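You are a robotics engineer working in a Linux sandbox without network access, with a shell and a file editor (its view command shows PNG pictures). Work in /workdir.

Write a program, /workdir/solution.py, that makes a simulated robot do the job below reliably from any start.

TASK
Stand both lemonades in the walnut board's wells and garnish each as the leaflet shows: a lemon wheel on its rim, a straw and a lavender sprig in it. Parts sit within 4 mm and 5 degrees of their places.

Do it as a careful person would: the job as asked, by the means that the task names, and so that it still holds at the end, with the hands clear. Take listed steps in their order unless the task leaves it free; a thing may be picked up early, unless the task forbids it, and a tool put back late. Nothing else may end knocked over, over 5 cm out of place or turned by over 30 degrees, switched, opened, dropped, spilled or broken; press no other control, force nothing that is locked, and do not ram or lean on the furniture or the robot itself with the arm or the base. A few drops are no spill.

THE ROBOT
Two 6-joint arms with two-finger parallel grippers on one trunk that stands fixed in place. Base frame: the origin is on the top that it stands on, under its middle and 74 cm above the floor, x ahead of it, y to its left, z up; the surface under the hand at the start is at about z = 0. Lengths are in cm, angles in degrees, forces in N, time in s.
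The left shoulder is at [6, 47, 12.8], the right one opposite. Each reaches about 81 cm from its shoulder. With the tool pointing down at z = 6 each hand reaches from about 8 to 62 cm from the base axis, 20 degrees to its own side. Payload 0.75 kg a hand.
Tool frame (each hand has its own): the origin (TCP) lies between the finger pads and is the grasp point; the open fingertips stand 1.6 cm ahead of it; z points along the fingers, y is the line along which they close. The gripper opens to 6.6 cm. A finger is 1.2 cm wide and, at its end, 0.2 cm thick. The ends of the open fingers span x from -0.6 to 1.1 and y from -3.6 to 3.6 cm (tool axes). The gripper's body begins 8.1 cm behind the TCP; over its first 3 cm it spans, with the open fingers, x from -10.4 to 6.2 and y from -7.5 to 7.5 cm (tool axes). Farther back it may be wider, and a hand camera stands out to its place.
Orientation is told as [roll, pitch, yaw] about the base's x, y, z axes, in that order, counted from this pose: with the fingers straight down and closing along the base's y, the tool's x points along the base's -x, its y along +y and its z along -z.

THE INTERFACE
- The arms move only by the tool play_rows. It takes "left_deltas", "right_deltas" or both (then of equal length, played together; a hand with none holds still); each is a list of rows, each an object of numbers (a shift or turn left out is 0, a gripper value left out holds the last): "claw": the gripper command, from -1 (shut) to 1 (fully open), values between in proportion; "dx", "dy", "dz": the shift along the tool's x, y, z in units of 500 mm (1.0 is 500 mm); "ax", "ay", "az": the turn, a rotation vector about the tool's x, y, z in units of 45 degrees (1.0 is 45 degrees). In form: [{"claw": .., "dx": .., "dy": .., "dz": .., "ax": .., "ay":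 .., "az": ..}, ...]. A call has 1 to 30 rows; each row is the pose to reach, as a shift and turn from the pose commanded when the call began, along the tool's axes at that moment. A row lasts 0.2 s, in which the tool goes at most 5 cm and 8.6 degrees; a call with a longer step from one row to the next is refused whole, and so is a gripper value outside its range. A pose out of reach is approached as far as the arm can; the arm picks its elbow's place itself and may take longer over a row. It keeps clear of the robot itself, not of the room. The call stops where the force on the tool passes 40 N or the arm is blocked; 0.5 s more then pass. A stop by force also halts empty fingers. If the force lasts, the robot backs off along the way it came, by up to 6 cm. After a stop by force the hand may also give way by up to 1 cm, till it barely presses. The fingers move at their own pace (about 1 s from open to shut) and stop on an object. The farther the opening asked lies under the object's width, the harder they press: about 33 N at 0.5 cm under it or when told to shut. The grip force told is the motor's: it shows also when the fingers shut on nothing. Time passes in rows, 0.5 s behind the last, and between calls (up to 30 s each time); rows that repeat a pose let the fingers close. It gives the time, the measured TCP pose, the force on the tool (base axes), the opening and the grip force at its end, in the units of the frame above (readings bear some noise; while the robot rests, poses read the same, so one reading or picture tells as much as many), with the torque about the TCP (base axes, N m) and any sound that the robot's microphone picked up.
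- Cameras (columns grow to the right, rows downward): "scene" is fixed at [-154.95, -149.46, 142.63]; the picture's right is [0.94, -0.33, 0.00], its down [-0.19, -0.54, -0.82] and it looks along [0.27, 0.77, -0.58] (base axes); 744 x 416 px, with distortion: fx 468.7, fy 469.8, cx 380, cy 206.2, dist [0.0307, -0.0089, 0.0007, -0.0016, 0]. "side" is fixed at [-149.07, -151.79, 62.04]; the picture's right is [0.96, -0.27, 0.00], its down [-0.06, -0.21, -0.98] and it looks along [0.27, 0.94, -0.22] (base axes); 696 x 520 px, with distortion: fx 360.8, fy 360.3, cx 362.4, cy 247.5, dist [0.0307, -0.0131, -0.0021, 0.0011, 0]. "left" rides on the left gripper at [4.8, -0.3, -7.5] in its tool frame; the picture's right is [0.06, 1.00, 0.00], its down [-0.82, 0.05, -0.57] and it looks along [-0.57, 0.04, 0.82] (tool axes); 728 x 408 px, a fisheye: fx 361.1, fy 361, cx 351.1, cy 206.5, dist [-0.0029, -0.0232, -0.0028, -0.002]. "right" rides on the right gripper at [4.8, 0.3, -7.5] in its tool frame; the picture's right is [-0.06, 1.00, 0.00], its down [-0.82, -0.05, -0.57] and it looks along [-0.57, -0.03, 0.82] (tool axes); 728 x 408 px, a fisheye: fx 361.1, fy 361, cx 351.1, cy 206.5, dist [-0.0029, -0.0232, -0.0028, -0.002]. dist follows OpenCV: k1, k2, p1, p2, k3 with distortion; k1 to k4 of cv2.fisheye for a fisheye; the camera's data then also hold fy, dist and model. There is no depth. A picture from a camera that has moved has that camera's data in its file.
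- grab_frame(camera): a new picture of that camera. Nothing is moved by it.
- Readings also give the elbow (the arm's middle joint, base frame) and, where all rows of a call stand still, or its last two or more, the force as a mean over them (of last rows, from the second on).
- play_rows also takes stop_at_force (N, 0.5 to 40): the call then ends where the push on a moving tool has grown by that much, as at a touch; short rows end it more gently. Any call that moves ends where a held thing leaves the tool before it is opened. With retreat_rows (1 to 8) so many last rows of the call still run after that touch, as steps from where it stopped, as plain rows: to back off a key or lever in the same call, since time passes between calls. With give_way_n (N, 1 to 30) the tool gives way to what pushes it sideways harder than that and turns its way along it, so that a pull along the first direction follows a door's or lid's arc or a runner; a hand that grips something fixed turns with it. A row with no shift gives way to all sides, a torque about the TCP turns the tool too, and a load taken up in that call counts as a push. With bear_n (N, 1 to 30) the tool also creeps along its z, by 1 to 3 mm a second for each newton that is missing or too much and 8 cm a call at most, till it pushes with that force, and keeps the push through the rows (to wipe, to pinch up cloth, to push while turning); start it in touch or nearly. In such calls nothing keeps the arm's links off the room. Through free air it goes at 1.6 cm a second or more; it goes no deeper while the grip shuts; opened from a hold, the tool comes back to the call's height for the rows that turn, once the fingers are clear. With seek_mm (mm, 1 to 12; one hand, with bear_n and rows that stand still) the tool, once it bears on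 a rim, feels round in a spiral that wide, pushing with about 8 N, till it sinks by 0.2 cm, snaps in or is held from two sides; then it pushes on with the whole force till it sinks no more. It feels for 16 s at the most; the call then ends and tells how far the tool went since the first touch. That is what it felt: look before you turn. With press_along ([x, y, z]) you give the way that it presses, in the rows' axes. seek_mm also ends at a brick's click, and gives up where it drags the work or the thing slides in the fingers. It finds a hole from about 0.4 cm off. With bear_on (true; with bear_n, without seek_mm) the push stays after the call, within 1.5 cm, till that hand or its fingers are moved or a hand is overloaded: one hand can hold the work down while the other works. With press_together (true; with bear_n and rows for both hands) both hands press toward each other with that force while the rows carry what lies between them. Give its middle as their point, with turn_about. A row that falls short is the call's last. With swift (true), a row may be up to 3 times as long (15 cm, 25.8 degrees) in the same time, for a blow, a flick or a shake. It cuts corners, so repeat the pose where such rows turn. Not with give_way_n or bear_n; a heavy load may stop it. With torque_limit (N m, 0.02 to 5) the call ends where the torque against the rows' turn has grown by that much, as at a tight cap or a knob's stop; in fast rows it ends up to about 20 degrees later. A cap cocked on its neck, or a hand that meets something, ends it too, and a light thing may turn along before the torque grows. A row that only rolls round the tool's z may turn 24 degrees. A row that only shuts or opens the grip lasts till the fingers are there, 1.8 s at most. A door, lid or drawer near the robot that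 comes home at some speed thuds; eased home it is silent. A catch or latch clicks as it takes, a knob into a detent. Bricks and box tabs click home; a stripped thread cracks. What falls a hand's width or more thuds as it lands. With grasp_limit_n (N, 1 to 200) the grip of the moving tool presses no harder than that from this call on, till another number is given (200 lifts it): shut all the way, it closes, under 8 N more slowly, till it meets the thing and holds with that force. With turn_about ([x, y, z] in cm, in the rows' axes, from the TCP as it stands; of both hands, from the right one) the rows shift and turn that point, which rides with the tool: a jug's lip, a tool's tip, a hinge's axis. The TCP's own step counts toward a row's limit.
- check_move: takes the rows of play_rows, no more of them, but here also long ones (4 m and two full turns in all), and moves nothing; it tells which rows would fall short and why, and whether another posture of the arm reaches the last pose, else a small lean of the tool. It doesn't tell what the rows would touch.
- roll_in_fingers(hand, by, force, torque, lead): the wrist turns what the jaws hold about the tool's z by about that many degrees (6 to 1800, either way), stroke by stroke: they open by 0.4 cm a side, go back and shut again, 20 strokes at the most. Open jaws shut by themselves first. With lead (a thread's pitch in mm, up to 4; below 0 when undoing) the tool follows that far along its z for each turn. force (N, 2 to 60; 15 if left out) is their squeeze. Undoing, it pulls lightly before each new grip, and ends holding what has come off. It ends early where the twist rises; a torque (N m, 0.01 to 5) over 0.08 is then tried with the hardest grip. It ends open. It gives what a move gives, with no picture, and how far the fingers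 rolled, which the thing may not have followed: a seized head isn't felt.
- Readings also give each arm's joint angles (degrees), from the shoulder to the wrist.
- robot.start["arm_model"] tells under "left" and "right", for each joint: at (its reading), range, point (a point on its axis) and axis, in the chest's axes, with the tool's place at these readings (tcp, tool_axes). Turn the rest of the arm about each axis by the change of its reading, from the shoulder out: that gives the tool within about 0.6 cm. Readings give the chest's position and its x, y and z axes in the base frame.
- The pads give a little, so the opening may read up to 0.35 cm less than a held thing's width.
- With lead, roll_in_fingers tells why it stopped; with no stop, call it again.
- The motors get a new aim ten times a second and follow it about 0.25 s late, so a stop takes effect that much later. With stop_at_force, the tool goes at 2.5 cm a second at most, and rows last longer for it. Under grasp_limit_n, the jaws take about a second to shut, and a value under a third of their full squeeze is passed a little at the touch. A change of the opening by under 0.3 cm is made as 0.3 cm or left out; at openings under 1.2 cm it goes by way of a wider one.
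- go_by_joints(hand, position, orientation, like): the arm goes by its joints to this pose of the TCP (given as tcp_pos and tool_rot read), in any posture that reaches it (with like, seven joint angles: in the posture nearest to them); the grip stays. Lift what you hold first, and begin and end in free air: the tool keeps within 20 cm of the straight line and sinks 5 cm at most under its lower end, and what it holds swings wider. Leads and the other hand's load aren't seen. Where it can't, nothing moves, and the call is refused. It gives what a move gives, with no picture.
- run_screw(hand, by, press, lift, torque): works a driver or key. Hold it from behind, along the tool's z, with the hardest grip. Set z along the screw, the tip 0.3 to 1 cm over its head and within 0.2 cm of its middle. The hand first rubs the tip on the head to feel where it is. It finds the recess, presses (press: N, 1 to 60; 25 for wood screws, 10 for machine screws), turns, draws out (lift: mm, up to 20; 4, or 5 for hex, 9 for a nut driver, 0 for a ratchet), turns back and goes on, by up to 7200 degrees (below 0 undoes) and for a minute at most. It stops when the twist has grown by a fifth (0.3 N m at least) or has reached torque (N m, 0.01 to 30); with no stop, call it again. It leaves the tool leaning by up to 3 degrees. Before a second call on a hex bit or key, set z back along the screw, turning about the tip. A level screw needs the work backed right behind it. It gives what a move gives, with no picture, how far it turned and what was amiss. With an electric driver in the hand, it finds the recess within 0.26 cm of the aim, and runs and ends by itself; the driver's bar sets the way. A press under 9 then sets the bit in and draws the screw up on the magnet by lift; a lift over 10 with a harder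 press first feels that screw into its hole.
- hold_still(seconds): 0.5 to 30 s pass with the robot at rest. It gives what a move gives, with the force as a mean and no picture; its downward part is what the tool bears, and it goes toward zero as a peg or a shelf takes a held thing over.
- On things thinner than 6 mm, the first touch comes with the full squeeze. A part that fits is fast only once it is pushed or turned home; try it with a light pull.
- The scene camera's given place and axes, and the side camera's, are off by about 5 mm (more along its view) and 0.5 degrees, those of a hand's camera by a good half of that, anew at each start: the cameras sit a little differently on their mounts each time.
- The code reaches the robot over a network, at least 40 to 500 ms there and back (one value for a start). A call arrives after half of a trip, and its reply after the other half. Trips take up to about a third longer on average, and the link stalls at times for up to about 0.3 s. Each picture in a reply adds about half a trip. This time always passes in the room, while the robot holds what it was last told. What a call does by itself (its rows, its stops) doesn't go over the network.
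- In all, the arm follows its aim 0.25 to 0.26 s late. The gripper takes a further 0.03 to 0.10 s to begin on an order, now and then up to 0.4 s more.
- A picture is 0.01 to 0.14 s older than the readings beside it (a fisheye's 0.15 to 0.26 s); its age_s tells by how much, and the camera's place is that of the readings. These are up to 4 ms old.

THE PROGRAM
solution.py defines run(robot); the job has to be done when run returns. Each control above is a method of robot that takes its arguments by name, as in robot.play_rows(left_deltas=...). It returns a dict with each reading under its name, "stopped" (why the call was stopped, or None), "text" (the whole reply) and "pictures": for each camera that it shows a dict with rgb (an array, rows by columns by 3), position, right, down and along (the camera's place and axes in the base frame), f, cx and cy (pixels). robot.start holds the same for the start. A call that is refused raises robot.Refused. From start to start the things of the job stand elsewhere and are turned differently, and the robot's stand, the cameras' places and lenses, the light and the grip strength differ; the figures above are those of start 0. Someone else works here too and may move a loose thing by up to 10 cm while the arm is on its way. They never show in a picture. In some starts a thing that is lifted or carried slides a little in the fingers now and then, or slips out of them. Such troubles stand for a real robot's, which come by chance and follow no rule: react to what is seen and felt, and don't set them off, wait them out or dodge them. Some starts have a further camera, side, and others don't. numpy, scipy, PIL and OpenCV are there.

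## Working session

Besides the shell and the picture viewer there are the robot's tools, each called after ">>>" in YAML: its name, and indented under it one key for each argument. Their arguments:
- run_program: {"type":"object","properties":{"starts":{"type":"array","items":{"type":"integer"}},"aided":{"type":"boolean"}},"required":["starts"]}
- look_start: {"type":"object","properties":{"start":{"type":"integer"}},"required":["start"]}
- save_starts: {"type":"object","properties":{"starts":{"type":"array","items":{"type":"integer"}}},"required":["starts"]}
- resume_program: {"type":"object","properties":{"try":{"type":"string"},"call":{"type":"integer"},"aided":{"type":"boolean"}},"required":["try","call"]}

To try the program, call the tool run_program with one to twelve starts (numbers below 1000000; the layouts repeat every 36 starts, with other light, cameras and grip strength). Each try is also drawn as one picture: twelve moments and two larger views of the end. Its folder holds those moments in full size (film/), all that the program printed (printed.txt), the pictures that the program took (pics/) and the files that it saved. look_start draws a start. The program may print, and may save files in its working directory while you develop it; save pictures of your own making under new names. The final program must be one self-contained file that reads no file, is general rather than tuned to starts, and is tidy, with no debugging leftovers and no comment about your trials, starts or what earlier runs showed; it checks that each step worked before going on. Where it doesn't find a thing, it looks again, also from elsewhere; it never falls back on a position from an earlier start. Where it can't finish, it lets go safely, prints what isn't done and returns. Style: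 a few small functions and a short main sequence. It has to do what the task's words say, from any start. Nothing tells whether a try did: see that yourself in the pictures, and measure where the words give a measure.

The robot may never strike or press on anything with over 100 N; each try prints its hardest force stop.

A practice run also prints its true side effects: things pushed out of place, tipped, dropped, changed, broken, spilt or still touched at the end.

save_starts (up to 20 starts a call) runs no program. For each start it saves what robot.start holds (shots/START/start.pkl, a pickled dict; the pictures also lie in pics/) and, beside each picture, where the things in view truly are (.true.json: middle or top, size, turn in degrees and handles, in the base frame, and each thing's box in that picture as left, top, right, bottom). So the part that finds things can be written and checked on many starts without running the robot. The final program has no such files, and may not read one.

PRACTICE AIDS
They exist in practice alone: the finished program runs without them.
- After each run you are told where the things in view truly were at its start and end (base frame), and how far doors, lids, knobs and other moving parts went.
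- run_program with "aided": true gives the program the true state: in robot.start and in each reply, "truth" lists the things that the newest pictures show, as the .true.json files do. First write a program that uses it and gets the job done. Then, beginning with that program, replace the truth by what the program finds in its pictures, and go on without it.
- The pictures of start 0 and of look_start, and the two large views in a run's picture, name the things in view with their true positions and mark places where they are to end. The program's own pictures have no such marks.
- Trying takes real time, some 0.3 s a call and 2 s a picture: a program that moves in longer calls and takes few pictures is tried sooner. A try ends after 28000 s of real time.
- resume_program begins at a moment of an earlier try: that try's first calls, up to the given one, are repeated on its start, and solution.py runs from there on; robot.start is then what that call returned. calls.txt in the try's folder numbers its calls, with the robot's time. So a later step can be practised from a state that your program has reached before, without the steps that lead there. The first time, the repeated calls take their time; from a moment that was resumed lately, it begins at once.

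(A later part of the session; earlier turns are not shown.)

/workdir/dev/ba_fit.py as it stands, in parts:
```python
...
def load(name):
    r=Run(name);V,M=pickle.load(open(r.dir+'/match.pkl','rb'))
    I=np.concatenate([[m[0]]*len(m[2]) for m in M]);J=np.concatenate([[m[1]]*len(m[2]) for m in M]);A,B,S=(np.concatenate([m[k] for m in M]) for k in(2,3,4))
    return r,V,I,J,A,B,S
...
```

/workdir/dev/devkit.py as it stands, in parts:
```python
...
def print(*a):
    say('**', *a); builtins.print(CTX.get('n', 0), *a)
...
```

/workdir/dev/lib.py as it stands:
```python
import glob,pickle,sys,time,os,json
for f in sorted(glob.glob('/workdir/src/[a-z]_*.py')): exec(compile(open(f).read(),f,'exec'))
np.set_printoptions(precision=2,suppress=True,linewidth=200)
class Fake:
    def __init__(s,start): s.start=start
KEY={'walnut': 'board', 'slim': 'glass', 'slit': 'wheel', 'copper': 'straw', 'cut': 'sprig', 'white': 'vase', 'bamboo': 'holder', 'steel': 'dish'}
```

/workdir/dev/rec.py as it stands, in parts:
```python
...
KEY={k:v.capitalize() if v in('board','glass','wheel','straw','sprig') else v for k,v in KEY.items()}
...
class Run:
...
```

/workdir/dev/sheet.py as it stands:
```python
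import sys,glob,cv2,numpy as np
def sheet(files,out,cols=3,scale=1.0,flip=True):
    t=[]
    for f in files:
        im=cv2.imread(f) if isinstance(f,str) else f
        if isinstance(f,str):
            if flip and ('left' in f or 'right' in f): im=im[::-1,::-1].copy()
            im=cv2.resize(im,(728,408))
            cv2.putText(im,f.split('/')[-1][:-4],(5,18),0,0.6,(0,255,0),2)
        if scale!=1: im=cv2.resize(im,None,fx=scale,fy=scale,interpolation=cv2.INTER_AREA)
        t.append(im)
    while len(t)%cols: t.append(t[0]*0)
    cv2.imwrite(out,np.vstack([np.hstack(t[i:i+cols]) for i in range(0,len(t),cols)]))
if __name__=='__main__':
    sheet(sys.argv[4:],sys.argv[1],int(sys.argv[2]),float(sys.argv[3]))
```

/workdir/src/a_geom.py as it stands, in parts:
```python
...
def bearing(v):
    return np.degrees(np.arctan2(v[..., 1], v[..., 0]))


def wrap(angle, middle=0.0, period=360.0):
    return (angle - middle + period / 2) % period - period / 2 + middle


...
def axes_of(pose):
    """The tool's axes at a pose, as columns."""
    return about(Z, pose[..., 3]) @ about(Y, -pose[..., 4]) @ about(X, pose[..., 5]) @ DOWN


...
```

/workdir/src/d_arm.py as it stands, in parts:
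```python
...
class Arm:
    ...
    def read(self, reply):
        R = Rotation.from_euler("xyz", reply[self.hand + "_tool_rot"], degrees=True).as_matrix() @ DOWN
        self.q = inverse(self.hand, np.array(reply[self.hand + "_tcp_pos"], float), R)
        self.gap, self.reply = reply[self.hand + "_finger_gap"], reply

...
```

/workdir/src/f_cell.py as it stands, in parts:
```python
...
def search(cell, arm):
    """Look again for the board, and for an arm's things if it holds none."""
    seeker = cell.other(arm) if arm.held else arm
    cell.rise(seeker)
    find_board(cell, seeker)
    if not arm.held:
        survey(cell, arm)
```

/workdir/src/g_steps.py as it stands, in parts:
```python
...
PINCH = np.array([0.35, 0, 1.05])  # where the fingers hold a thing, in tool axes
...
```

```bash
cd /workdir; for s in 0 2; do echo == $s; awk '/ADVANCE Sprig/{f=1} f' runs/021_start$s/out.txt | grep -v 'settle . ok\|ADVANCE\|sight #' | sed 's/| q .*sd/sd/' | cut -c1-170 | head -90; done
```

```text
== 0
 541  1256 p133  PICK
 559  1302 p138   grip 0 left [ 28.02  15.47  21.04 -69.65  24.9    5.68] F [-0.1, 1.4, 0.3] gap 0.97
 560  1306 p138  PLACE
 582  1358 p145   compare #53 Sprig at [16.62 -4.44 30.52] tilt 2.46 | err [ 0.22 -0.07  0.12] true tilt 2 sd 0.07 0.19
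 582  1358 p145   plumb #54 coarse [ 1.87 -1.59] fine [ 1.75 -1.44] sd [0.12 0.11] q 62:100/48:100/68:100/71:100/66:100
 594  1390 p146   sliding [0.   0.01 0.01 0.02] pics 138 145
 595  1393 p146   grip 6.6 left [ 18.82  -6.13  24.48 -64.61  50.53   1.19] F [1.1, -2.1, 1.0] gap 6.59
 596  1396 p146  INSPECT
 605  1416 p149   compare #55 Straw at [20.88 -6.54 11.94] tilt 0.83 | err [ 0.28 -0.08 -0.06] true tilt 0 sd 0.05 0.24
 605  1416 p149   misfit Straw [0.14 0.83]
 605  1416 p149   compare #56 Sprig at [17.65 -6.01 13.59] tilt 5.51 | err [-0.05 -0.05  0.19] true tilt 7 sd 0.06 0.40
 605  1416 p149   misfit Sprig [1.45 5.51]
 605  1416 p149  PICK
 627  1474 p154   grip 0 left [  16.89   -5.3    24.23 -137.03   45.97    9.53] F [0.7, 0.3, 0.1] gap 0.99
 629  1482 p154  INSPECT
 637  1498 p157   compare #61 Straw at [20.54 -6.41 12.11] tilt 0.11 | err [-0.06  0.05  0.11] true tilt 0 sd 0.05 0.21
 637  1498 p157   misfit Straw [0.23 0.11]
 637  1498 p157  PLACE
 662  1567 p164   compare #62 Sprig at [16.54 -4.29 30.69] tilt 0.14 | err [-0.16  0.38  0.39] true tilt 1 sd 0.07 0.15
 662  1567 p164   plumb #63 coarse [0.14 0.01] fine [ 0.64 -0.72] sd [0.12 0.12] q 60:100/30:100/28:44/79:100/60:100
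 672  1594 p165   sliding [0.01 0.03 0.   0.03] pics 157 164
 673  1597 p165   grip 6.6 left [ 18.84  -5.8   24.24 -63.97  49.02   0.1 ] F [-0.6, -1.6, 0.7] gap 6.59
 674  1600 p165  INSPECT
 683  1620 p168   compare #64 Straw at [20.66 -6.62 11.97] tilt 0.40 | err [ 0.06 -0.16 -0.03] true tilt 0 sd 0.04 0.19
 683  1620 p168   misfit Straw [0.18 0.4 ]
 683  1620 p168   compare #65 Sprig at [19.81 -4.89 13.33] tilt 8.80 | err [ 0.01 -0.03  0.03] true tilt 10 sd 0.05 0.60
 683  1620 p168   misfit Sprig [1.84 8.8 ]
 683  1620 p168  PICK
 702  1665 p173   grip 0 left [  21.     -2.67   24.08 -120.19   57.45    2.46] F [-1.3, 0.6, 0.2] gap 0.88
 704  1673 p173  INSPECT
 712  1688 p176   compare #70 Straw at [20.63 -6.47 12.11] tilt 0.51 | err [ 0.03 -0.01  0.11] true tilt 0 sd 0.05 0.32
 712  1688 p176   misfit Straw [0.28 0.51]
 712  1688 p176  PLACE
 737  1756 p183   compare #71 Sprig at [17.14 -4.74 30.38] tilt 1.23 | err [ 0.24 -0.08  0.18] true tilt 1 sd 0.07 0.18
 737  1756 p183   plumb #72 coarse [0.3  1.19] fine [0.11 1.  ] sd [0.14 0.1 ] q 55:100/55:100/70:100/74:93/63:100
 749  1787 p184   sliding [-0.01  0.01  0.01  0.02] pics 176 183
 750  1790 p184   grip 6.6 left [ 18.51  -5.73  24.58 -64.98  46.71   1.19] F [-0.2, 1.8, -0.4] gap 6.59
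 751  1794 p184  INSPECT
 759  1810 p187   compare #73 Straw at [20.73 -6.57 11.99] tilt 0.52 | err [ 0.13 -0.11 -0.01] true tilt 0 sd 0.05 0.24
 759  1810 p187   misfit Straw [0.14 0.52]
 759  1810 p187   compare #74 Sprig at [17.6  -6.27 13.16] tilt 6.16 | err [-0.   -0.21 -0.24] true tilt 7 sd 0.06 0.52
 759  1810 p187   misfit Sprig [1.42 6.16]
 759  1810 p187  PICK
 779  1858 p192   grip 0 left [  17.01   -5.43   24.36 -136.62   44.84    9.38] F [0.5, 0.0, 0.0] gap 0.9
 781  1866 p192  INSPECT
 789  1883 p195   compare #79 Straw at [20.74 -6.58 12.  ] tilt 0.47 | err [ 0.14 -0.12  0.  ] true tilt 0 sd 0.07 0.27
 789  1883 p195   misfit Straw [0.19 0.47]
 789  1883 p195  PLACE
 812  1948 p202   compare #80 Sprig at [17.14 -5.23 30.24] tilt 2.04 | err [0.14 0.04 0.24] true tilt 2 sd 0.08 0.20
 812  1948 p202   plumb #81 coarse [ 1.78 -1.  ] fine [ 2.  -1.2] sd [0.13 0.1 ] q 58:100/53:100/60:100/70:95/57:100
 825  1981 p203   sliding [-0.01  0.01  0.01  0.03] pics 195 202
 826  1984 p203   grip 6.6 left [ 18.11  -5.14  24.35 -59.33  49.8    1.63] F [-0.9, 1.0, -0.9] gap 6.59
 827  1988 p203  INSPECT
 835  2003 p206   compare #82 Straw at [20.84 -6.5  12.01] tilt 0.80 | err [ 0.24 -0.04  0.01] true tilt 0 sd 0.04 0.22
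 835  2003 p206   misfit Straw [0.14 0.8 ]
 835  2003 p206   compare #83 Sprig at [17.95 -5.79 13.32] tilt 6.99 | err [ 0.05 -0.13 -0.08] true tilt 7 sd 0.05 0.44
 835  2003 p206   misfit Sprig [1.24 6.99]
 835  2003 p206  PICK
 854  2054 p211   grip 0 left [  17.29   -4.62   23.96 -145.26   45.71   11.24] F [1.6, -1.7, 0.5] gap 0.97
 856  2062 p211  INSPECT
 864  2077 p214   compare #88 Straw at [20.69 -6.48 12.11] tilt 0.25 | err [ 0.08 -0.03  0.11] true tilt 0 sd 0.06 0.27
 864  2077 p214   misfit Straw [0.29 0.25]
 864  2077 p214  PLACE
 888  2149 p221   compare #89 Sprig at [16.94 -4.96 30.7 ] tilt 1.33 | err [ 0.14 -0.09  0.2 ] true tilt 1 sd 0.07 0.17
 888  2149 p221   plumb #90 coarse [ 1.32 -0.12] fine [ 1.63 -0.17] sd [0.13 0.1 ] q 57:100/72:100/62:100/36:100/72:100
 895  2168 p222   sliding [-0.01 -0.01  0.   -0.01] pics 214 221
 896  2172 p222   grip 6.6 left [ 18.64  -5.63  24.19 -59.15  48.83   1.96] F [0.2, -0.6, -0.5] gap 6.59
 897  2175 p222  INSPECT
 905  2191 p225   compare #91 Straw at [20.7  -6.63 12.  ] tilt 0.81 | err [ 0.1  -0.17  0.  ] true tilt 0 sd 0.05 0.22
 905  2191 p225   misfit Straw [0.12 0.81]
 905  2191 p225   compare #92 Sprig at [17.73 -5.92 13.47] tilt 6.65 | err [-0.07 -0.06  0.07] true tilt 8 sd 0.06 0.49
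 905  2191 p225   misfit Sprig [1.33 6.65]
 905  2191 p225  PICK
 929  2244 p230    settle 6 NO [-0.05  0.13 -0.18] [0.32 0.29 0.18] F [0.0, 2.2, -1.6]
 930  2250 p230   grip 0 left [  16.96   -4.79   23.85 -144.11   45.22   10.04] F [0.0, -1.1, 0.1] gap 0.95
 932  2258 p230  INSPECT
 940  2273 p233   compare #97 Straw at [20.69 -6.46 11.87] tilt 0.33 | err [ 0.08 -0.01 -0.13] true tilt 0 sd 0.06 0.30
 940  2273 p233   misfit Straw [0.26 0.33]
 940  2273 p233  PLACE
 950  2306 p235 !! play_rows {'right hand out of reach, approached as far as the arm can': "row 11 (row 11: the arm would meet the robot's body; short by 0.7 cm and 3.0 d
 964  2333 p240   compare #98 Sprig at [17.17 -4.65 30.9 ] tilt 0.47 | err [0.17 0.01 0.3 ] true tilt 0 sd 0.08 0.17
 964  2333 p240   plumb #99 coarse [ 0.43 -0.19] fine [ 0.61 -0.44] sd [0.14 0.1 ] q 65:100/38:100/64:100/64:94/37:91
 969  2346 p241   sliding [0.   0.   0.   0.01] pics 233 240
 970  2349 p241   grip 6.6 left [ 18.44  -5.7   24.04 -52.17  48.77   0.29] F [0.5, -0.1, -0.3] gap 6.59
 971  2353 p241  INSPECT
 979  2368 p244   compare #100 Straw at [20.74 -6.49 12.02] tilt 0.36 | err [ 0.13 -0.03  0.02] true tilt 0 sd 0.04 0.21
 979  2368 p244   misfit Straw [0.18 0.36]
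 979  2368 p244   compare #101 Sprig at [17.6  -6.19 13.31] tilt 6.19 | err [ 0.   -0.13 -0.09] true tilt 7 sd 0.07 0.67
 979  2368 p244   misfit Sprig [1.38 6.19]
 979  2368 p244  PICK
== 2
 535  1054 p127  PICK
 555  1091 p132   grip 0 left [ 28.88  13.2   21.22 -72.33  32.96  12.51] F [-0.6, 0.5, 0.4] gap 1.05
 556  1095 p132  PLACE
 579  1144 p139   compare #51 Sprig at [14.51 -5.24 30.28] tilt 0.54 | err [ 0.14 -0.16 -0.02] true tilt 1 sd 0.08 0.15
 579  1144 p139   plumb #52 coarse [-0.52 -0.15] fine [-0.81 -0.04] sd [0.11 0.11] q 81:100/59:100/67:100/76:96/74:100
 586  1159 p139    settle 6 NO [-0.15 -0.04 -0.21] [ 0.05 -0.1   0.04] F [-0.9, 1.2, -1.3]
 592  1171 p140   sliding [-0.01 -0.02  0.   -0.02] pics 132 139
 593  1174 p140   grip 6.6 left [  16.84   -6.16   24.72 -120.85   55.68   -0.87] F [1.9, -2.4, -0.6] gap 6.55
 594  1177 p140  INSPECT
 602  1190 p143   compare #53 Straw at [17.83 -6.49 12.  ] tilt 0.53 | err [-0.05 -0.12  0.  ] true tilt 0 sd 0.04 0.23
 602  1190 p143   misfit Straw [0.07 0.53]
 602  1190 p143   compare #54 Sprig at [16.63 -6.59 13.37] tilt 1.88 | err [ 0.05 -0.12 -0.13] true tilt 2 sd 0.05 0.37
 602  1190 p143   misfit Sprig [0.29 1.88]
 602  1190 p143  PICK
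 624  1225 p148    settle 6 NO [0.04 0.06 0.28] [-0.42 -0.19  0.37] F [-0.1, 0.0, -0.6]
 625  1231 p148   grip 0 left [ 24.81  28.99  21.4  -62.75  33.86  13.93] F [-0.3, -1.3, 0.2] gap 0.97
 626  1235 p148  PLACE
 643  1270 p152 !! play_rows {'right hand out of reach, approached as far as the arm can': "row 16 (row 16: the arm would meet the robot's body; short by 2.3 cm and 5.0 d
 650  1278 p155   compare #59 Sprig at [13.56  2.54 30.41] tilt 0.50 | err [ 0.02 -0.18  0.11] true tilt 1 sd 0.07 0.19
 650  1278 p155   plumb #60 coarse [-0.45 -0.23] fine [-0.65 -0.04] sd [0.13 0.1 ] q 69:89/52:100/51:79/84:100/74:100
 661  1303 p156   sliding [ 0.    0.01 -0.01  0.02] pics 148 155
 662  1306 p156   grip 6.6 left [  16.27    4.87   24.51 -145.81   55.66    0.01] F [-0.1, 0.0, 0.1] gap 6.59
 663  1309 p156  INSPECT
 671  1322 p159   compare #61 Straw at [17.03  4.55 12.1 ] tilt 0.21 | err [ 0.2  -0.08  0.1 ] true tilt 0 sd 0.05 0.27
 671  1322 p159   misfit Straw [0.24 0.21]
 671  1322 p159   compare #62 Sprig at [15.27  6.86 13.25] tilt 11.35 | err [-0.05  0.03 -0.05] true tilt 12 sd 0.05 0.63
 671  1322 p159   misfit Sprig [ 2.65 11.35]
 671  1322 p159  PICK
 691  1362 p164   grip 0 left [ 15.67   9.28  23.93 -46.48  45.03 -12.97] F [0.4, 0.5, -0.3] gap 0.97
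 693  1370 p164  INSPECT
 701  1384 p167   compare #67 Straw at [16.93  4.63 11.87] tilt 0.26 | err [ 0.11 -0.   -0.13] true tilt 0 sd 0.08 0.23
 701  1384 p167   misfit Straw [0.22 0.26]
 701  1384 p167  PLACE
 719  1424 p172 !! play_rows {'right hand out of reach, approached as far as the arm can': "row 20 (row 20: the arm would meet the robot's body; short by 1.0 cm and 4.0 d
 723  1426 p174   compare #68 Sprig at [13.8   2.66 30.63] tilt 2.31 | err [-0.03  0.05  0.33] true tilt 2 sd 0.08 0.19
 723  1426 p174   plumb #69 coarse [-1.88  1.33] fine [-2.1   1.26] sd [0.12 0.11] q 62:100/59:100/50:100/66:100/64:100
 734  1454 p175   sliding [ 0.02  0.03 -0.03 -0.01] pics 167 174
 735  1457 p175   grip 6.6 left [ 15.27   4.51  24.31 -43.65  37.61  -0.61] F [0.3, -1.2, -0.3] gap 6.59
 736  1460 p175  INSPECT
 745  1475 p178   compare #70 Straw at [17.    4.67 12.06] tilt 0.37 | err [0.18 0.04 0.06] true tilt 0 sd 0.05 0.27
 745  1475 p178   misfit Straw [0.12 0.37]
 745  1475 p178   compare #71 Sprig at [17.69  3.94 13.29] tilt 14.79 | err [-0.04 -0.1   0.09] true tilt 14 sd 0.09 1.09
 745  1475 p178   misfit Sprig [ 2.36 14.79]
 745  1475 p178  PICK
 764  1514 p183   grip 0 left [ 19.88   3.85  23.63 -27.9   34.24  -7.83] F [0.2, -0.7, 0.2] gap 0.86
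 766  1521 p183  INSPECT
 774  1537 p186   compare #76 Straw at [16.88  4.72 12.02] tilt 0.24 | err [-0.05  0.09  0.02] true tilt 0 sd 0.04 0.21
 774  1537 p186   misfit Straw [0.25 0.24]
 774  1537 p186  PLACE
 786  1566 p189 !! play_rows {'right hand out of reach, approached as far as the arm can': "row 8 (row 8: the arm would meet the robot's body; short by 0.3 cm and 1.0 deg
 797  1587 p193   compare #77 Sprig at [13.76  3.08 30.81] tilt 0.38 | err [0.13 0.07 0.51] true tilt 0 sd 0.08 0.16
 797  1587 p193   plumb #78 coarse [-0.08 -0.37] fine [-0.3  -0.54] sd [0.12 0.11] q 61:100/66:100/51:100/78:100/67:100
 823  1666 p193    settle 23 ok [ 0.05  0.11 -0.05] [-0.09 -0.01  0.36] F [0.7, 1.7, 0.4]
 825  1668 p194   sliding [-0.02  0.33 -0.03  0.39] pics 186 193
 827  1676 p194 ** the lavender sprig has slid in the fingers
 827  1676 p194  INSPECT
 836  1692 p197   compare #79 Straw at [16.94  4.63 12.06] tilt 0.35 | err [ 0.12 -0.    0.06] true tilt 0 sd 0.05 0.27
 836  1692 p197   misfit Straw [0.19 0.35]
 836  1692 p197  PLACE
 850  1715 p201 !! play_rows {'right hand out of reach, approached as far as the arm can': "row 13 (row 13: the arm would meet the robot's body; short by 0.7 cm and 3.0 d
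 857  1721 p204   compare #80 Sprig at [13.5   2.84 29.9 ] tilt 4.96 | err [0.07 0.03 0.2 ] true tilt 5 sd 0.07 0.25
 857  1721 p204   plumb #81 coarse [ 3.81 -3.17] fine [ 3.64 -3.37] sd [0.13 0.13] q 58:100/70:100/48:100/66:85/73:100
 869  1752 p205   sliding [ 0.01 -0.01 -0.03  0.02] pics 197 204
 870  1755 p205   grip 6.6 left [ 14.49   5.33  23.99 -43.29  53.13  -0.53] F [-0.1, 0.8, -0.7] gap 6.59
 871  1758 p205  INSPECT
 880  1776 p208   compare #82 Straw at [16.96  4.62 12.1 ] tilt 0.47 | err [ 0.13 -0.01  0.1 ] true tilt 0 sd 0.04 0.22
 880  1776 p208   misfit Straw [0.29 0.47]
 880  1776 p208   compare #83 Sprig at [15.17  6.76 13.38] tilt 12.00 | err [0.05 0.04 0.18] true tilt 13 sd 0.08 1.03
 880  1776 p208   misfit Sprig [ 2.4 12. ]
 880  1776 p208  PICK
 900  1815 p213   grip 0 left [ 14.44   9.24  23.79 -49.53  51.41  -8.97] F [0.4, -0.5, 0.1] gap 0.9
 902  1823 p213  INSPECT
 910  1837 p216   compare #88 Straw at [17.    4.68 11.54] tilt 0.31 | err [ 0.17  0.05 -0.46] true tilt 0 sd 0.08 0.25
 910  1837 p216   misfit Straw [0.5  0.31]
 910  1837 p216  PICK
 933  1884 p221   grip 0 right [16.8   4.39 21.34 65.   40.02  0.15] F [0.4, 1.3, -0.6] gap 0.66
 935  1891 p221  PLACE
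 962  1965 p228   compare #93 Straw at [19.44  3.1  28.91] tilt 0.99 | err [ 0.2  -0.04  0.01] true tilt 1 sd 0.06 0.12
 962  1965 p228   plumb #94 coarse [ 0.65 -0.75] fine [ 0.4  -0.54] sd [0.13 0.12] q 69:85/81:96/58:67/76:96/67:88
 974  1996 p229   sliding [ 0.   -0.01  0.02  0.6 ] pics 221 228
 975  1999 p229   grip 6.6 right [16.87  4.16 21.74 62.43 40.18 -0.64] F [-0.7, 0.1, -1.1] gap 6.59
 976  2002 p229  INSPECT
 985  2020 p232   compare #95 Straw at [17.1   4.35 11.95] tilt 0.56 | err [ 0.07 -0.08 -0.05] true tilt 0 sd 0.04 0.21
 985  2020 p232   misfit Straw [0.17 0.56]
 985  2020 p232  PLACE
1009  2075 p239   compare #96 Sprig at [14.46  2.26 30.35] tilt 5.22 | err [ 0.02 -0.06  0.05] true tilt 5 sd 0.07 0.27
1009  2075 p239   plumb #97 coarse [-4.06  3.26] fine [-4.    3.01] sd [0.14 0.12] q 53:100/41:90/65:100/61:100/71:100
1020  2098 p240   sliding [-0.01  0.    0.   -0.02] pics 232 239
1021  2101 p240   grip 6.6 left [ 15.15   4.77  24.81 -43.16  35.26  -0.8 ] F [0.1, 2.2, -2.5] gap 6.55
1022  2104 p240  INSPECT
```

```bash
cd /workdir; grep -h '!!' runs/021_start*/out.txt | grep -v 'out of reach' | cut -c1-250; cat > dev/t_falls.py <<'E'
exec(open('/workdir/dev/rec.py').read())
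for name in sys.argv[1:]:
  for d in sorted(glob.glob(f'/workdir/runs/{name}')):
    if not os.path.exists(d+'/rec.pkl'): continue
    R=Run(d.split('/')[-1]);L=open(d+'/out.txt').read().split('\n');last=None
    for l in L:
        if 'plumb #' in l: last=R.rec[int(re.search(r'#(\d+)',l)[1])]['things'][0][0];pl=l
        m=re.search(r'grip 6.6 (\w+) \[(.*?)\]',l)
        if m and last:
            pose=np.array(m[2].split(),float);call=int(l.split()[0]);pinch=pose[:3]+axes_of(pose)@PINCH
            T=[t for p in R.pics if call<p['call']<call+12 for t in p['truth'] or []]
            g=[r for r in R.rec if r.get('gauge') and r['call']<=call][-1]['gauge']
            def near(k): 
                c=[dict(t,at=g[1]@t['centre']+g[2]) for t in T[::-1] if KEY.get(t['name'].split()[0])==k]
                return min(c,key=lambda t:np.linalg.norm((t['at']-pinch)[:2]).round(0)) if c else None
            t,s,gl=near(last),near('Straw'),near('Glass')
            if t is None: continue
            v=(t['at']-pinch);
            print(d[-7:],call,last,'yaw %4.0f pitch %2.0f'%(pose[3],pose[4]),'z %.2f'%pinch[2],'tilt %2d'%t['tilt'],'off %.2f'%np.hypot(*v[:2]),'dir vs tool %4.0f'%wrap(bearing(v)-pose[3]),*(['vs straw %4.0f'%wrap(bearing(v)-bearing(s['at']-pinch)),'d %.2f'%np.linalg.norm((s['at']-t['at'])[:2]),'straw tilt',s['tilt']] if last=='Sprig' and s else []))
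            last=None
E
python3 dev/t_falls.py '021_*'; python3 - <<'E'
import pickle
d=pickle.load(open('/workdir/runs/021_start2/rec.pkl','rb'))
print([t for t in d['pics'][-1]['truth'] if 'sprig' in t['name']])
print({k for p in d['pics'] for t in p['truth'] for k in t})
E
```

```text
 372   842 p90  !! play_rows {'stopped': 'stopped in row 3 (right hand): the held thing left the tool; the commanded pose is now the measured one'}
 434   984 p106 !! play_rows {'stopped': 'stopped in row 1 (right hand): the force on the tool passed its limit at 49 N (the readings are from after the stop); the commanded pose is now the measured one'}
 575  1324 p148 !! play_rows {'stopped': 'stopped in row 4 (right hand): the force on the tool passed its limit at 41 N (the readings are from after the stop); the commanded pose is now the measured one'}
 888  2037 p225 !! play_rows {'stopped': 'stopped in row 12 (left hand): the held thing left the tool; the commanded pose is now the measured one', 'heard': 'thud'}
_start0 472 Straw yaw   71 pitch 40 z 20.17 tilt  0 off 0.37 dir vs tool  109
_start0 531 Straw yaw   66 pitch 40 z 20.32 tilt  0 off 0.23 dir vs tool  114
_start0 1398 Straw yaw   61 pitch 39 z 20.79 tilt  0 off 0.35 dir vs tool  145
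_start0 1541 Straw yaw   60 pitch 40 z 20.05 tilt  0 off 0.34 dir vs tool  115
_start1 957 Straw yaw   76 pitch 40 z 20.39 tilt  0 off 0.21 dir vs tool   93
_start1 1015 Straw yaw   88 pitch 48 z 20.44 tilt  0 off 0.25 dir vs tool -177
_start2 469 Straw yaw   92 pitch 49 z 20.74 tilt  0 off 0.29 dir vs tool   16
_start2 526 Straw yaw   74 pitch 41 z 20.38 tilt  0 off 0.13 dir vs tool  177
_start2 975 Straw yaw   62 pitch 40 z 20.71 tilt  0 off 0.10 dir vs tool -178
_start3 923 Straw yaw   95 pitch 48 z 20.74 tilt  0 off 0.33 dir vs tool  130
_start3 988 Straw yaw   66 pitch 40 z 20.34 tilt  0 off 0.27 dir vs tool  142
_start3 1917 Straw yaw  103 pitch 63 z 20.54 tilt 14 off 2.26 dir vs tool   41
_start3 1985 Straw yaw  103 pitch 63 z 20.50 tilt 14 off 2.48 dir vs tool   45
_start3 2059 Straw yaw  108 pitch 56 z 20.42 tilt  0 off 0.25 dir vs tool  152
_start4 428 Straw yaw   73 pitch 40 z 20.30 tilt  0 off 0.29 dir vs tool -157
_start4 495 Straw yaw   74 pitch 39 z 20.43 tilt  0 off 0.15 dir vs tool  166
_start4 558 Straw yaw   72 pitch 40 z 20.28 tilt 13 off 2.19 dir vs tool  115
_start4 624 Straw yaw   74 pitch 41 z 20.50 tilt  0 off 0.05 dir vs tool  -99
_start4 768 Straw yaw   74 pitch 39 z 20.43 tilt  0 off 0.28 dir vs tool -152
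_start4 923 Straw yaw   75 pitch 40 z 20.50 tilt  6 off 0.86 dir vs tool  -91
_start4 984 Straw yaw   74 pitch 41 z 20.75 tilt  0 off 0.21 dir vs tool  150
_start4 1486 Straw yaw  103 pitch 63 z 20.42 tilt  0 off 0.15 dir vs tool -163
_start7 686 Straw yaw   88 pitch 40 z 20.40 tilt 11 off 2.19 dir vs tool   83
_start7 747 Straw yaw  107 pitch 56 z 20.75 tilt  0 off 0.37 dir vs tool  154
_start8 474 Straw yaw   86 pitch 48 z 20.44 tilt 11 off 1.83 dir vs tool  128
_start8 544 Straw yaw   92 pitch 39 z 20.23 tilt  6 off 1.04 dir vs tool -147
_start8 617 Straw yaw   93 pitch 39 z 20.31 tilt 11 off 1.64 dir vs tool   30
_start8 682 Straw yaw   93 pitch 55 z 20.53 tilt  0 off 0.17 dir vs tool -162
_start8 740 Straw yaw   62 pitch 40 z 20.21 tilt 11 off 1.90 dir vs tool -137
_start8 803 Straw yaw   61 pitch 39 z 20.41 tilt 13 off 2.21 dir vs tool  177
_start8 868 Straw yaw   63 pitch 40 z 20.39 tilt 13 off 2.21 dir vs tool  163
_start8 934 Straw yaw   64 pitch 41 z 20.62 tilt 13 off 2.34 dir vs tool  172
_start8 997 Straw yaw   62 pitch 39 z 20.42 tilt 12 off 2.30 dir vs tool  164
_start8 1059 Straw yaw   63 pitch 40 z 20.47 tilt  0 off 0.08 dir vs tool  -80
[{'name': 'cut lavender sprig', 'centre': [16.6, -6.6, 13.5], 'size': [1.2, 1.2, 23.0], 'yaw': -160.0, 'tilt': 2, 'foot_top_z': [2.0, 25.0]}, {'name': 'cut lavender sprig', 'centre': [15.5, 4.3, 13.5], 'size': [1.2, 1.2, 23.0], 'yaw': 124.0, 'tilt': 0, 'foot_top_z': [2.0, 25.0]}]
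{'tilt', 'centre', 'yaw', 'size', 'name', 'foot_top_z'}
```

View /workdir/runs/021_start2/film.png

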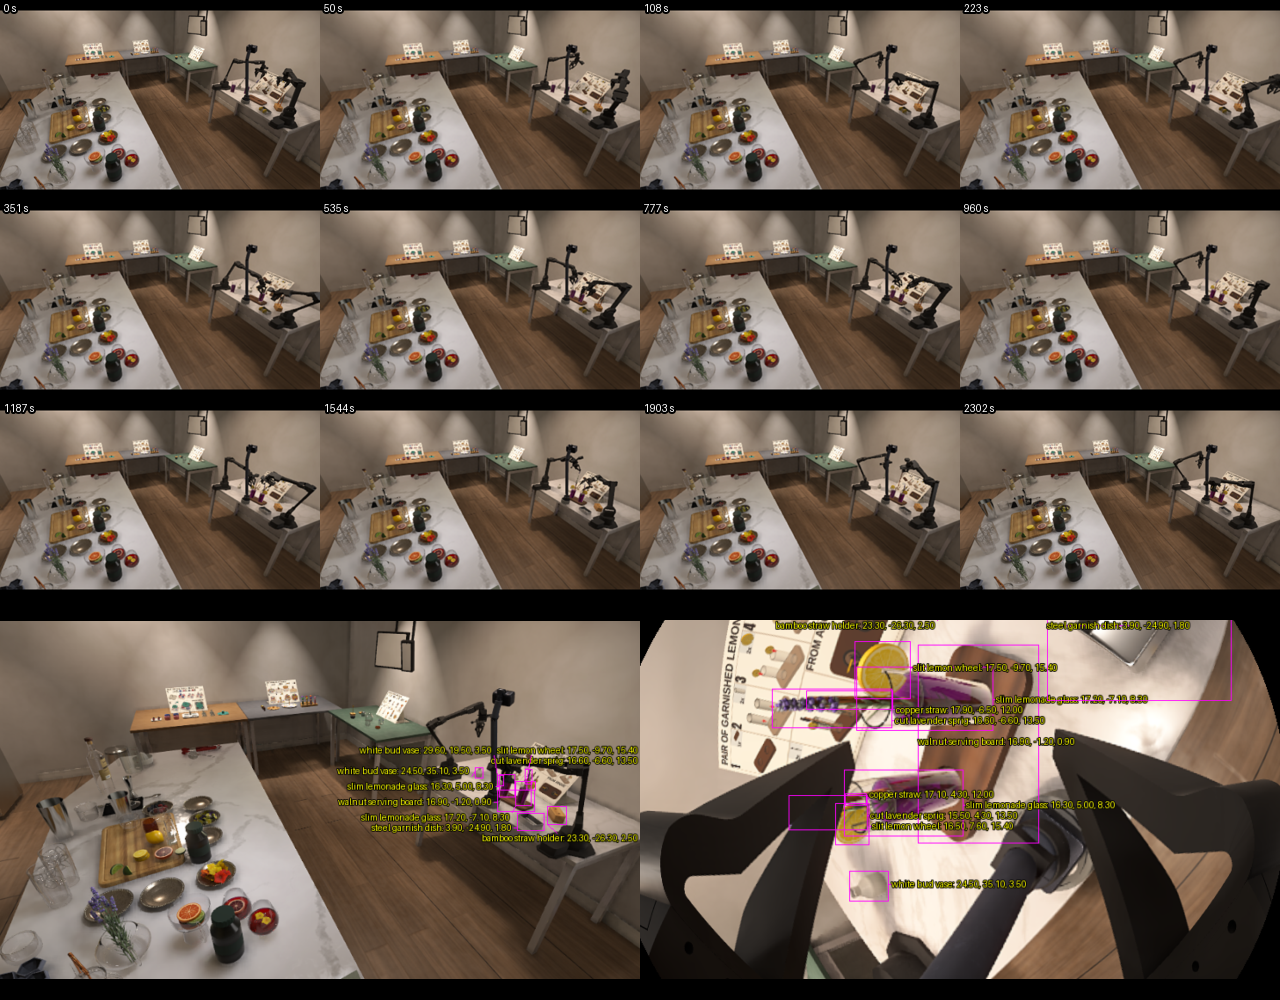

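```bash
cd /workdir; sed -i "s/last=R.rec\[int(re.search(r'#(\\\\d+)',l)\[1\])\]\['things'\]\[0\]\[0\];/last=R.rec[int(re.search(r'#(\\\\d+)',l)[1])]['things'][0][0].replace('Stem','Sprig');/" dev/t_falls.py; python3 dev/t_falls.py '021_*' | grep Sprig; awk '/ADVANCE Straw/{f=1} f' runs/021_start8/out.txt | grep -v 'ADVANCE\|sight #' | sed 's/| q .*sd/sd/' | cut -c1-150 | grep 'plumb\|compare\|sliding\|6.6 ' | head -44
```

```text
_start0 595 Sprig yaw  -65 pitch 51 z 23.54 tilt  7 off 1.55 dir vs tool -142 vs straw  146 d 2.94 straw tilt 0
_start0 673 Sprig yaw  -64 pitch 49 z 23.29 tilt 10 off 1.61 dir vs tool  128 vs straw   70 d 1.79 straw tilt 0
_start0 750 Sprig yaw  -65 pitch 47 z 23.61 tilt  7 off 1.16 dir vs tool -122 vs straw -178 d 3.03 straw tilt 0
_start0 826 Sprig yaw  -59 pitch 50 z 23.41 tilt  7 off 0.53 dir vs tool -116 vs straw -154 d 2.82 straw tilt 0
_start0 896 Sprig yaw  -59 pitch 49 z 23.24 tilt  8 off 1.18 dir vs tool -132 vs straw -179 d 2.86 straw tilt 0
_start0 970 Sprig yaw  -52 pitch 49 z 23.08 tilt  7 off 1.19 dir vs tool -131 vs straw -174 d 3.03 straw tilt 0
_start0 1046 Sprig yaw  -34 pitch 49 z 23.85 tilt 12 off 1.81 dir vs tool  125 vs straw  103 d 2.84 straw tilt 0
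_start0 1116 Sprig yaw  -28 pitch 39 z 23.69 tilt 10 off 1.70 dir vs tool  142 vs straw  122 d 2.92 straw tilt 0
_start0 1189 Sprig yaw  -34 pitch 41 z 23.58 tilt  7 off 1.50 dir vs tool -163 vs straw  164 d 2.94 straw tilt 0
_start0 1261 Sprig yaw  -28 pitch 39 z 23.48 tilt 12 off 2.41 dir vs tool  135 vs straw  102 d 2.91 straw tilt 0
_start0 1440 Sprig yaw -136 pitch 38 z 23.57 tilt 11 off 2.03 dir vs tool -130 vs straw  107 d 3.20 straw tilt 0
_start2 593 Sprig yaw -121 pitch 56 z 23.84 tilt  2 off 0.27 dir vs tool -169 vs straw   56 d 1.30 straw tilt 0
_start2 662 Sprig yaw -146 pitch 56 z 23.63 tilt 12 off 2.36 dir vs tool -115 vs straw   93 d 2.66 straw tilt 0
_start2 735 Sprig yaw  -44 pitch 38 z 23.26 tilt 14 off 2.22 dir vs tool   38 vs straw  -22 d 1.08 straw tilt 0
_start2 870 Sprig yaw  -43 pitch 53 z 23.08 tilt 13 off 1.84 dir vs tool  128 vs straw   92 d 2.70 straw tilt 0
_start2 1021 Sprig yaw  -43 pitch 35 z 23.75 tilt 13 off 2.41 dir vs tool  125 vs straw   86 d 2.82 straw tilt 0
_start2 1098 Sprig yaw  -43 pitch 39 z 23.85 tilt  0 off 0.16 dir vs tool   29 vs straw  -13 d 1.60 straw tilt 0
_start3 1100 Sprig yaw  -52 pitch 59 z 23.63 tilt  7 off 1.13 dir vs tool -170 vs straw  136 d 2.79 straw tilt 0
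_start3 1175 Sprig yaw  -63 pitch 43 z 23.49 tilt 15 off 2.50 dir vs tool   10 vs straw  -60 d 2.22 straw tilt 0
_start3 1261 Sprig yaw  -58 pitch 63 z 23.89 tilt 11 off 1.56 dir vs tool  123 vs straw   67 d 1.98 straw tilt 0
_start3 1337 Sprig yaw  -64 pitch 40 z 23.71 tilt  6 off 0.80 dir vs tool -142 vs straw  164 d 2.79 straw tilt 0
_start3 1418 Sprig yaw  -64 pitch 40 z 23.73 tilt  7 off 1.20 dir vs tool -120 vs straw  170 d 3.00 straw tilt 0
_start3 1489 Sprig yaw  -15 pitch 58 z 23.94 tilt 10 off 1.34 dir vs tool  112 vs straw  109 d 3.16 straw tilt 0
_start3 1557 Sprig yaw  -21 pitch 37 z 23.74 tilt 12 off 2.19 dir vs tool  113 vs straw   92 d 2.97 straw tilt 0
_start3 1629 Sprig yaw  -22 pitch 40 z 23.26 tilt 13 off 2.43 dir vs tool   99 vs straw   79 d 2.83 straw tilt 0
_start3 1700 Sprig yaw  -21 pitch 34 z 23.69 tilt 14 off 2.44 dir vs tool   97 vs straw   77 d 2.68 straw tilt 0
_start3 1767 Sprig yaw  -21 pitch 40 z 23.40 tilt 12 off 2.41 dir vs tool  103 vs straw   86 d 2.77 straw tilt 0
_start4 679 Sprig yaw  -74 pitch 49 z 23.65 tilt 12 off 2.70 dir vs tool   71 vs straw   18 d 1.00 straw tilt 0
_start4 808 Sprig yaw  -74 pitch 46 z 23.78 tilt 12 off 2.67 dir vs tool   71 vs straw   19 d 1.00 straw tilt 0
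_start4 1108 Sprig yaw -140 pitch 55 z 23.77 tilt 12 off 2.44 dir vs tool  153 vs straw   22 d 1.06 straw tilt 0
_start4 1202 Sprig yaw  -80 pitch 39 z 23.44 tilt 18 off 2.79 dir vs tool   45 vs straw   33 d 1.53 straw tilt 12
_start4 1266 Sprig yaw -139 pitch 63 z 23.65 tilt  4 off 0.68 dir vs tool  101 vs straw   20 d 1.75 straw tilt 12
_start4 1327 Sprig yaw  -50 pitch 48 z 23.57 tilt 12 off 2.49 dir vs tool    7 vs straw  -19 d 1.04 straw tilt 0
_start4 1396 Sprig yaw  -50 pitch 55 z 24.02 tilt 13 off 2.32 dir vs tool   13 vs straw  -19 d 0.95 straw tilt 0
_start4 1525 Sprig yaw  -25 pitch 56 z 23.54 tilt 12 off 2.25 dir vs tool   -3 vs straw  -22 d 1.03 straw tilt 0
_start8 1127 Sprig yaw -109 pitch 55 z 23.77 tilt 13 off 2.11 dir vs tool   34 vs straw  -96 d 2.75 straw tilt 0
_start8 1242 Sprig yaw -139 pitch 55 z 23.67 tilt  9 off 1.22 dir vs tool   58 vs straw -103 d 2.22 straw tilt 0
_start8 1314 Sprig yaw -103 pitch 56 z 23.73 tilt  9 off 2.01 dir vs tool   69 vs straw  -53 d 1.63 straw tilt 0
_start8 1385 Sprig yaw -116 pitch 55 z 23.64 tilt 11 off 2.42 dir vs tool  110 vs straw  -31 d 1.28 straw tilt 0
_start8 1454 Sprig yaw -116 pitch 49 z 23.61 tilt 15 off 2.86 dir vs tool -159 vs straw   55 d 2.33 straw tilt 0
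 465  1085 p113   compare #39 Straw at [25.66  5.05 28.65] tilt 0.33 | err [-0.14 -0.13  0.15] true tilt 0 sd 0.07 0.12
 465  1085 p113   plumb #40 coarse [ 0.27 -0.19] fine [0.38 0.18] sd [0.12 0.12] q 80:96/82:96/77:96/60:66/80:86
 473  1105 p114   sliding [-0.01  0.    0.   -0.09] pics 106 113
 474  1108 p114   grip 6.6 right [22.77  5.07 21.4  85.71 47.98 -0.25] F [0.1, -0.8, 0.7] gap 6.59
 484  1130 p117   compare #41 Straw at [21.14  4.55 11.96] tilt 11.21 | err [-0.16 -0.04  0.06] true tilt 11 sd 0.05 0.54
 531  1246 p129   compare #46 Straw at [25.22  5.11 28.71] tilt 1.05 | err [-0.08 -0.07  0.11] true tilt 1 sd 0.08 0.15
 531  1246 p129   plumb #47 coarse [-0.53 -0.91] fine [-0.61 -0.83] sd [0.11 0.13] q 82:96/68:84/78:81/81:83/71:96
 543  1272 p130   sliding [-0.02  0.02  0.   -0.06] pics 122 129
 544  1276 p130   grip 6.6 right [22.82  5.24 21.26 92.01 39.28  0.64] F [0.2, 1.4, 0.3] gap 6.59
 554  1300 p133   compare #48 Straw at [23.43  4.75 11.95] tilt 5.85 | err [ 0.03 -0.04 -0.05] true tilt 6 sd 0.07 0.35
 603  1421 p145   compare #53 Straw at [25.24  5.03 29.01] tilt 1.50 | err [-0.16 -0.15  0.21] true tilt 1 sd 0.06 0.14
 603  1421 p145   plumb #54 coarse [-0.1 -1.5] fine [ 0.13 -1.23] sd [0.12 0.12] q 68:72/80:96/84:96/72:82/80:82
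 616  1457 p146   sliding [ 0.01  0.01  0.   -0.09] pics 138 145
 617  1461 p146   grip 6.6 right [22.9   5.62 21.35 92.59 39.07  0.04] F [0.6, 1.0, 1.3] gap 6.55
 626  1483 p149   compare #55 Straw at [22.21  7.36 11.06] tilt 10.36 | err [ 0.2  -0.03 -0.84] true tilt 11 sd 0.06 0.47
 626  1483 p149   misfit Straw [ 2.14 10.36]
 626  1483 p149  PICK
 646  1525 p154    settle 4 ok [ 0.01  0.   -0.07] [-0.    0.21 -0.21] F [-0.5, -1.7, -0.1]
 672  1600 p161   compare #60 Straw at [25.71  4.95 28.71] tilt 0.33 | err [0.12 0.07 0.01] true tilt 0 sd 0.05 0.11
 672  1600 p161   plumb #61 coarse [ 0.32 -0.09] fine [-0.26 -0.26] sd [0.13 0.12] q 64:96/76:96/69:96/71:83/71:91
 676  1607 p161    settle 4 ok [-0.02 -0.03  0.14] [0.1  0.02 0.  ] F [1.6, 2.0, 1.0]
 678  1616 p161    settle 2 ok [-0.04  0.05  0.14] [ 0.29 -0.28  0.2 ] F [-0.6, 0.4, 0.2]
 681  1619 p162   sliding [-0.01  0.01  0.01 -0.17] pics 154 161
 682  1622 p162   grip 6.6 right [22.78  5.19 21.42 93.05 54.84  0.25] F [0.6, 0.7, 0.3] gap 6.59
 683  1626 p162  INSPECT
 691  1642 p165   compare #62 Straw at [22.85  5.78 12.12] tilt 0.23 | err [0.05 0.09 0.12] true tilt 0 sd 0.05 0.22
 731  1738 p177   compare #67 Straw at [28.38 -2.45 28.58] tilt 0.31 | err [ 0.   -0.02  0.18] true tilt 1 sd 0.09 0.15
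 731  1738 p177   plumb #68 coarse [0.27 0.14] fine [0.03 0.39] sd [0.14 0.11] q 61:75/54:65/81:83/65:80/79:85
 739  1758 p178   sliding [ 0.   -0.02 -0.02 -0.31] pics 170 177
 740  1762 p178   grip 6.6 right [26.87 -4.66 21.24 62.4  40.04 -0.  ] F [0.8, 0.6, -0.6] gap 6.59
 749  1781 p181   compare #69 Straw at [27.67 -6.34 11.95] tilt 10.85 | err [ 0.11 -0.22  0.05] true tilt 11 sd 0.05 0.57
 792  1875 p193   compare #74 Straw at [28.6  -2.18 28.92] tilt 0.71 | err [0.12 0.06 0.12] true tilt 1 sd 0.08 0.16
 792  1875 p193   plumb #75 coarse [-0.56 -0.44] fine [-0.85 -0.66] sd [0.13 0.11] q 58:78/72:79/81:83/75:78/65:78
 802  1897 p194   sliding [ 0.02 -0.01  0.   -0.08] pics 186 193
 803  1901 p194   grip 6.6 right [26.84 -4.69 21.45 61.42 39.14  0.25] F [0.4, -0.6, -0.2] gap 6.59
 813  1924 p197   compare #76 Straw at [25.89 -6.35 11.77] tilt 12.90 | err [ 0.03 -0.13 -0.03] true tilt 13 sd 0.06 0.61
 857  2041 p209   compare #81 Straw at [28.28 -2.18 28.65] tilt 0.55 | err [-0.19  0.05  0.15] true tilt 0 sd 0.08 0.13
 857  2041 p209   plumb #82 coarse [-0.54  0.08] fine [-0.57 -0.01] sd [0.12 0.11] q 56:69/77:78/68:83/77:93/84:96
 867  2063 p210   sliding [ 0.02 -0.05  0.   -0.1 ] pics 202 209
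 868  2066 p210   grip 6.6 right [26.73 -4.6  21.42 62.75 39.64  0.78] F [0.6, 1.9, -0.4] gap 6.59
 877  2084 p213   compare #83 Straw at [25.36 -5.87 11.85] tilt 11.62 | err [-0.   -0.05  0.05] true tilt 13 sd 0.05 0.48
 923  2196 p225   compare #88 Straw at [28.33 -2.31 28.83] tilt 0.53 | err [-0.14  0.02  0.13] true tilt 0 sd 0.09 0.16
 923  2196 p225   plumb #89 coarse [-0.17  0.5 ] fine [-0.15  0.27] sd [0.15 0.11] q 50:54/44:67/68:77/68:77/82:96
 933  2222 p226   sliding [ 0.02  0.01  0.   -0.01] pics 218 225
```

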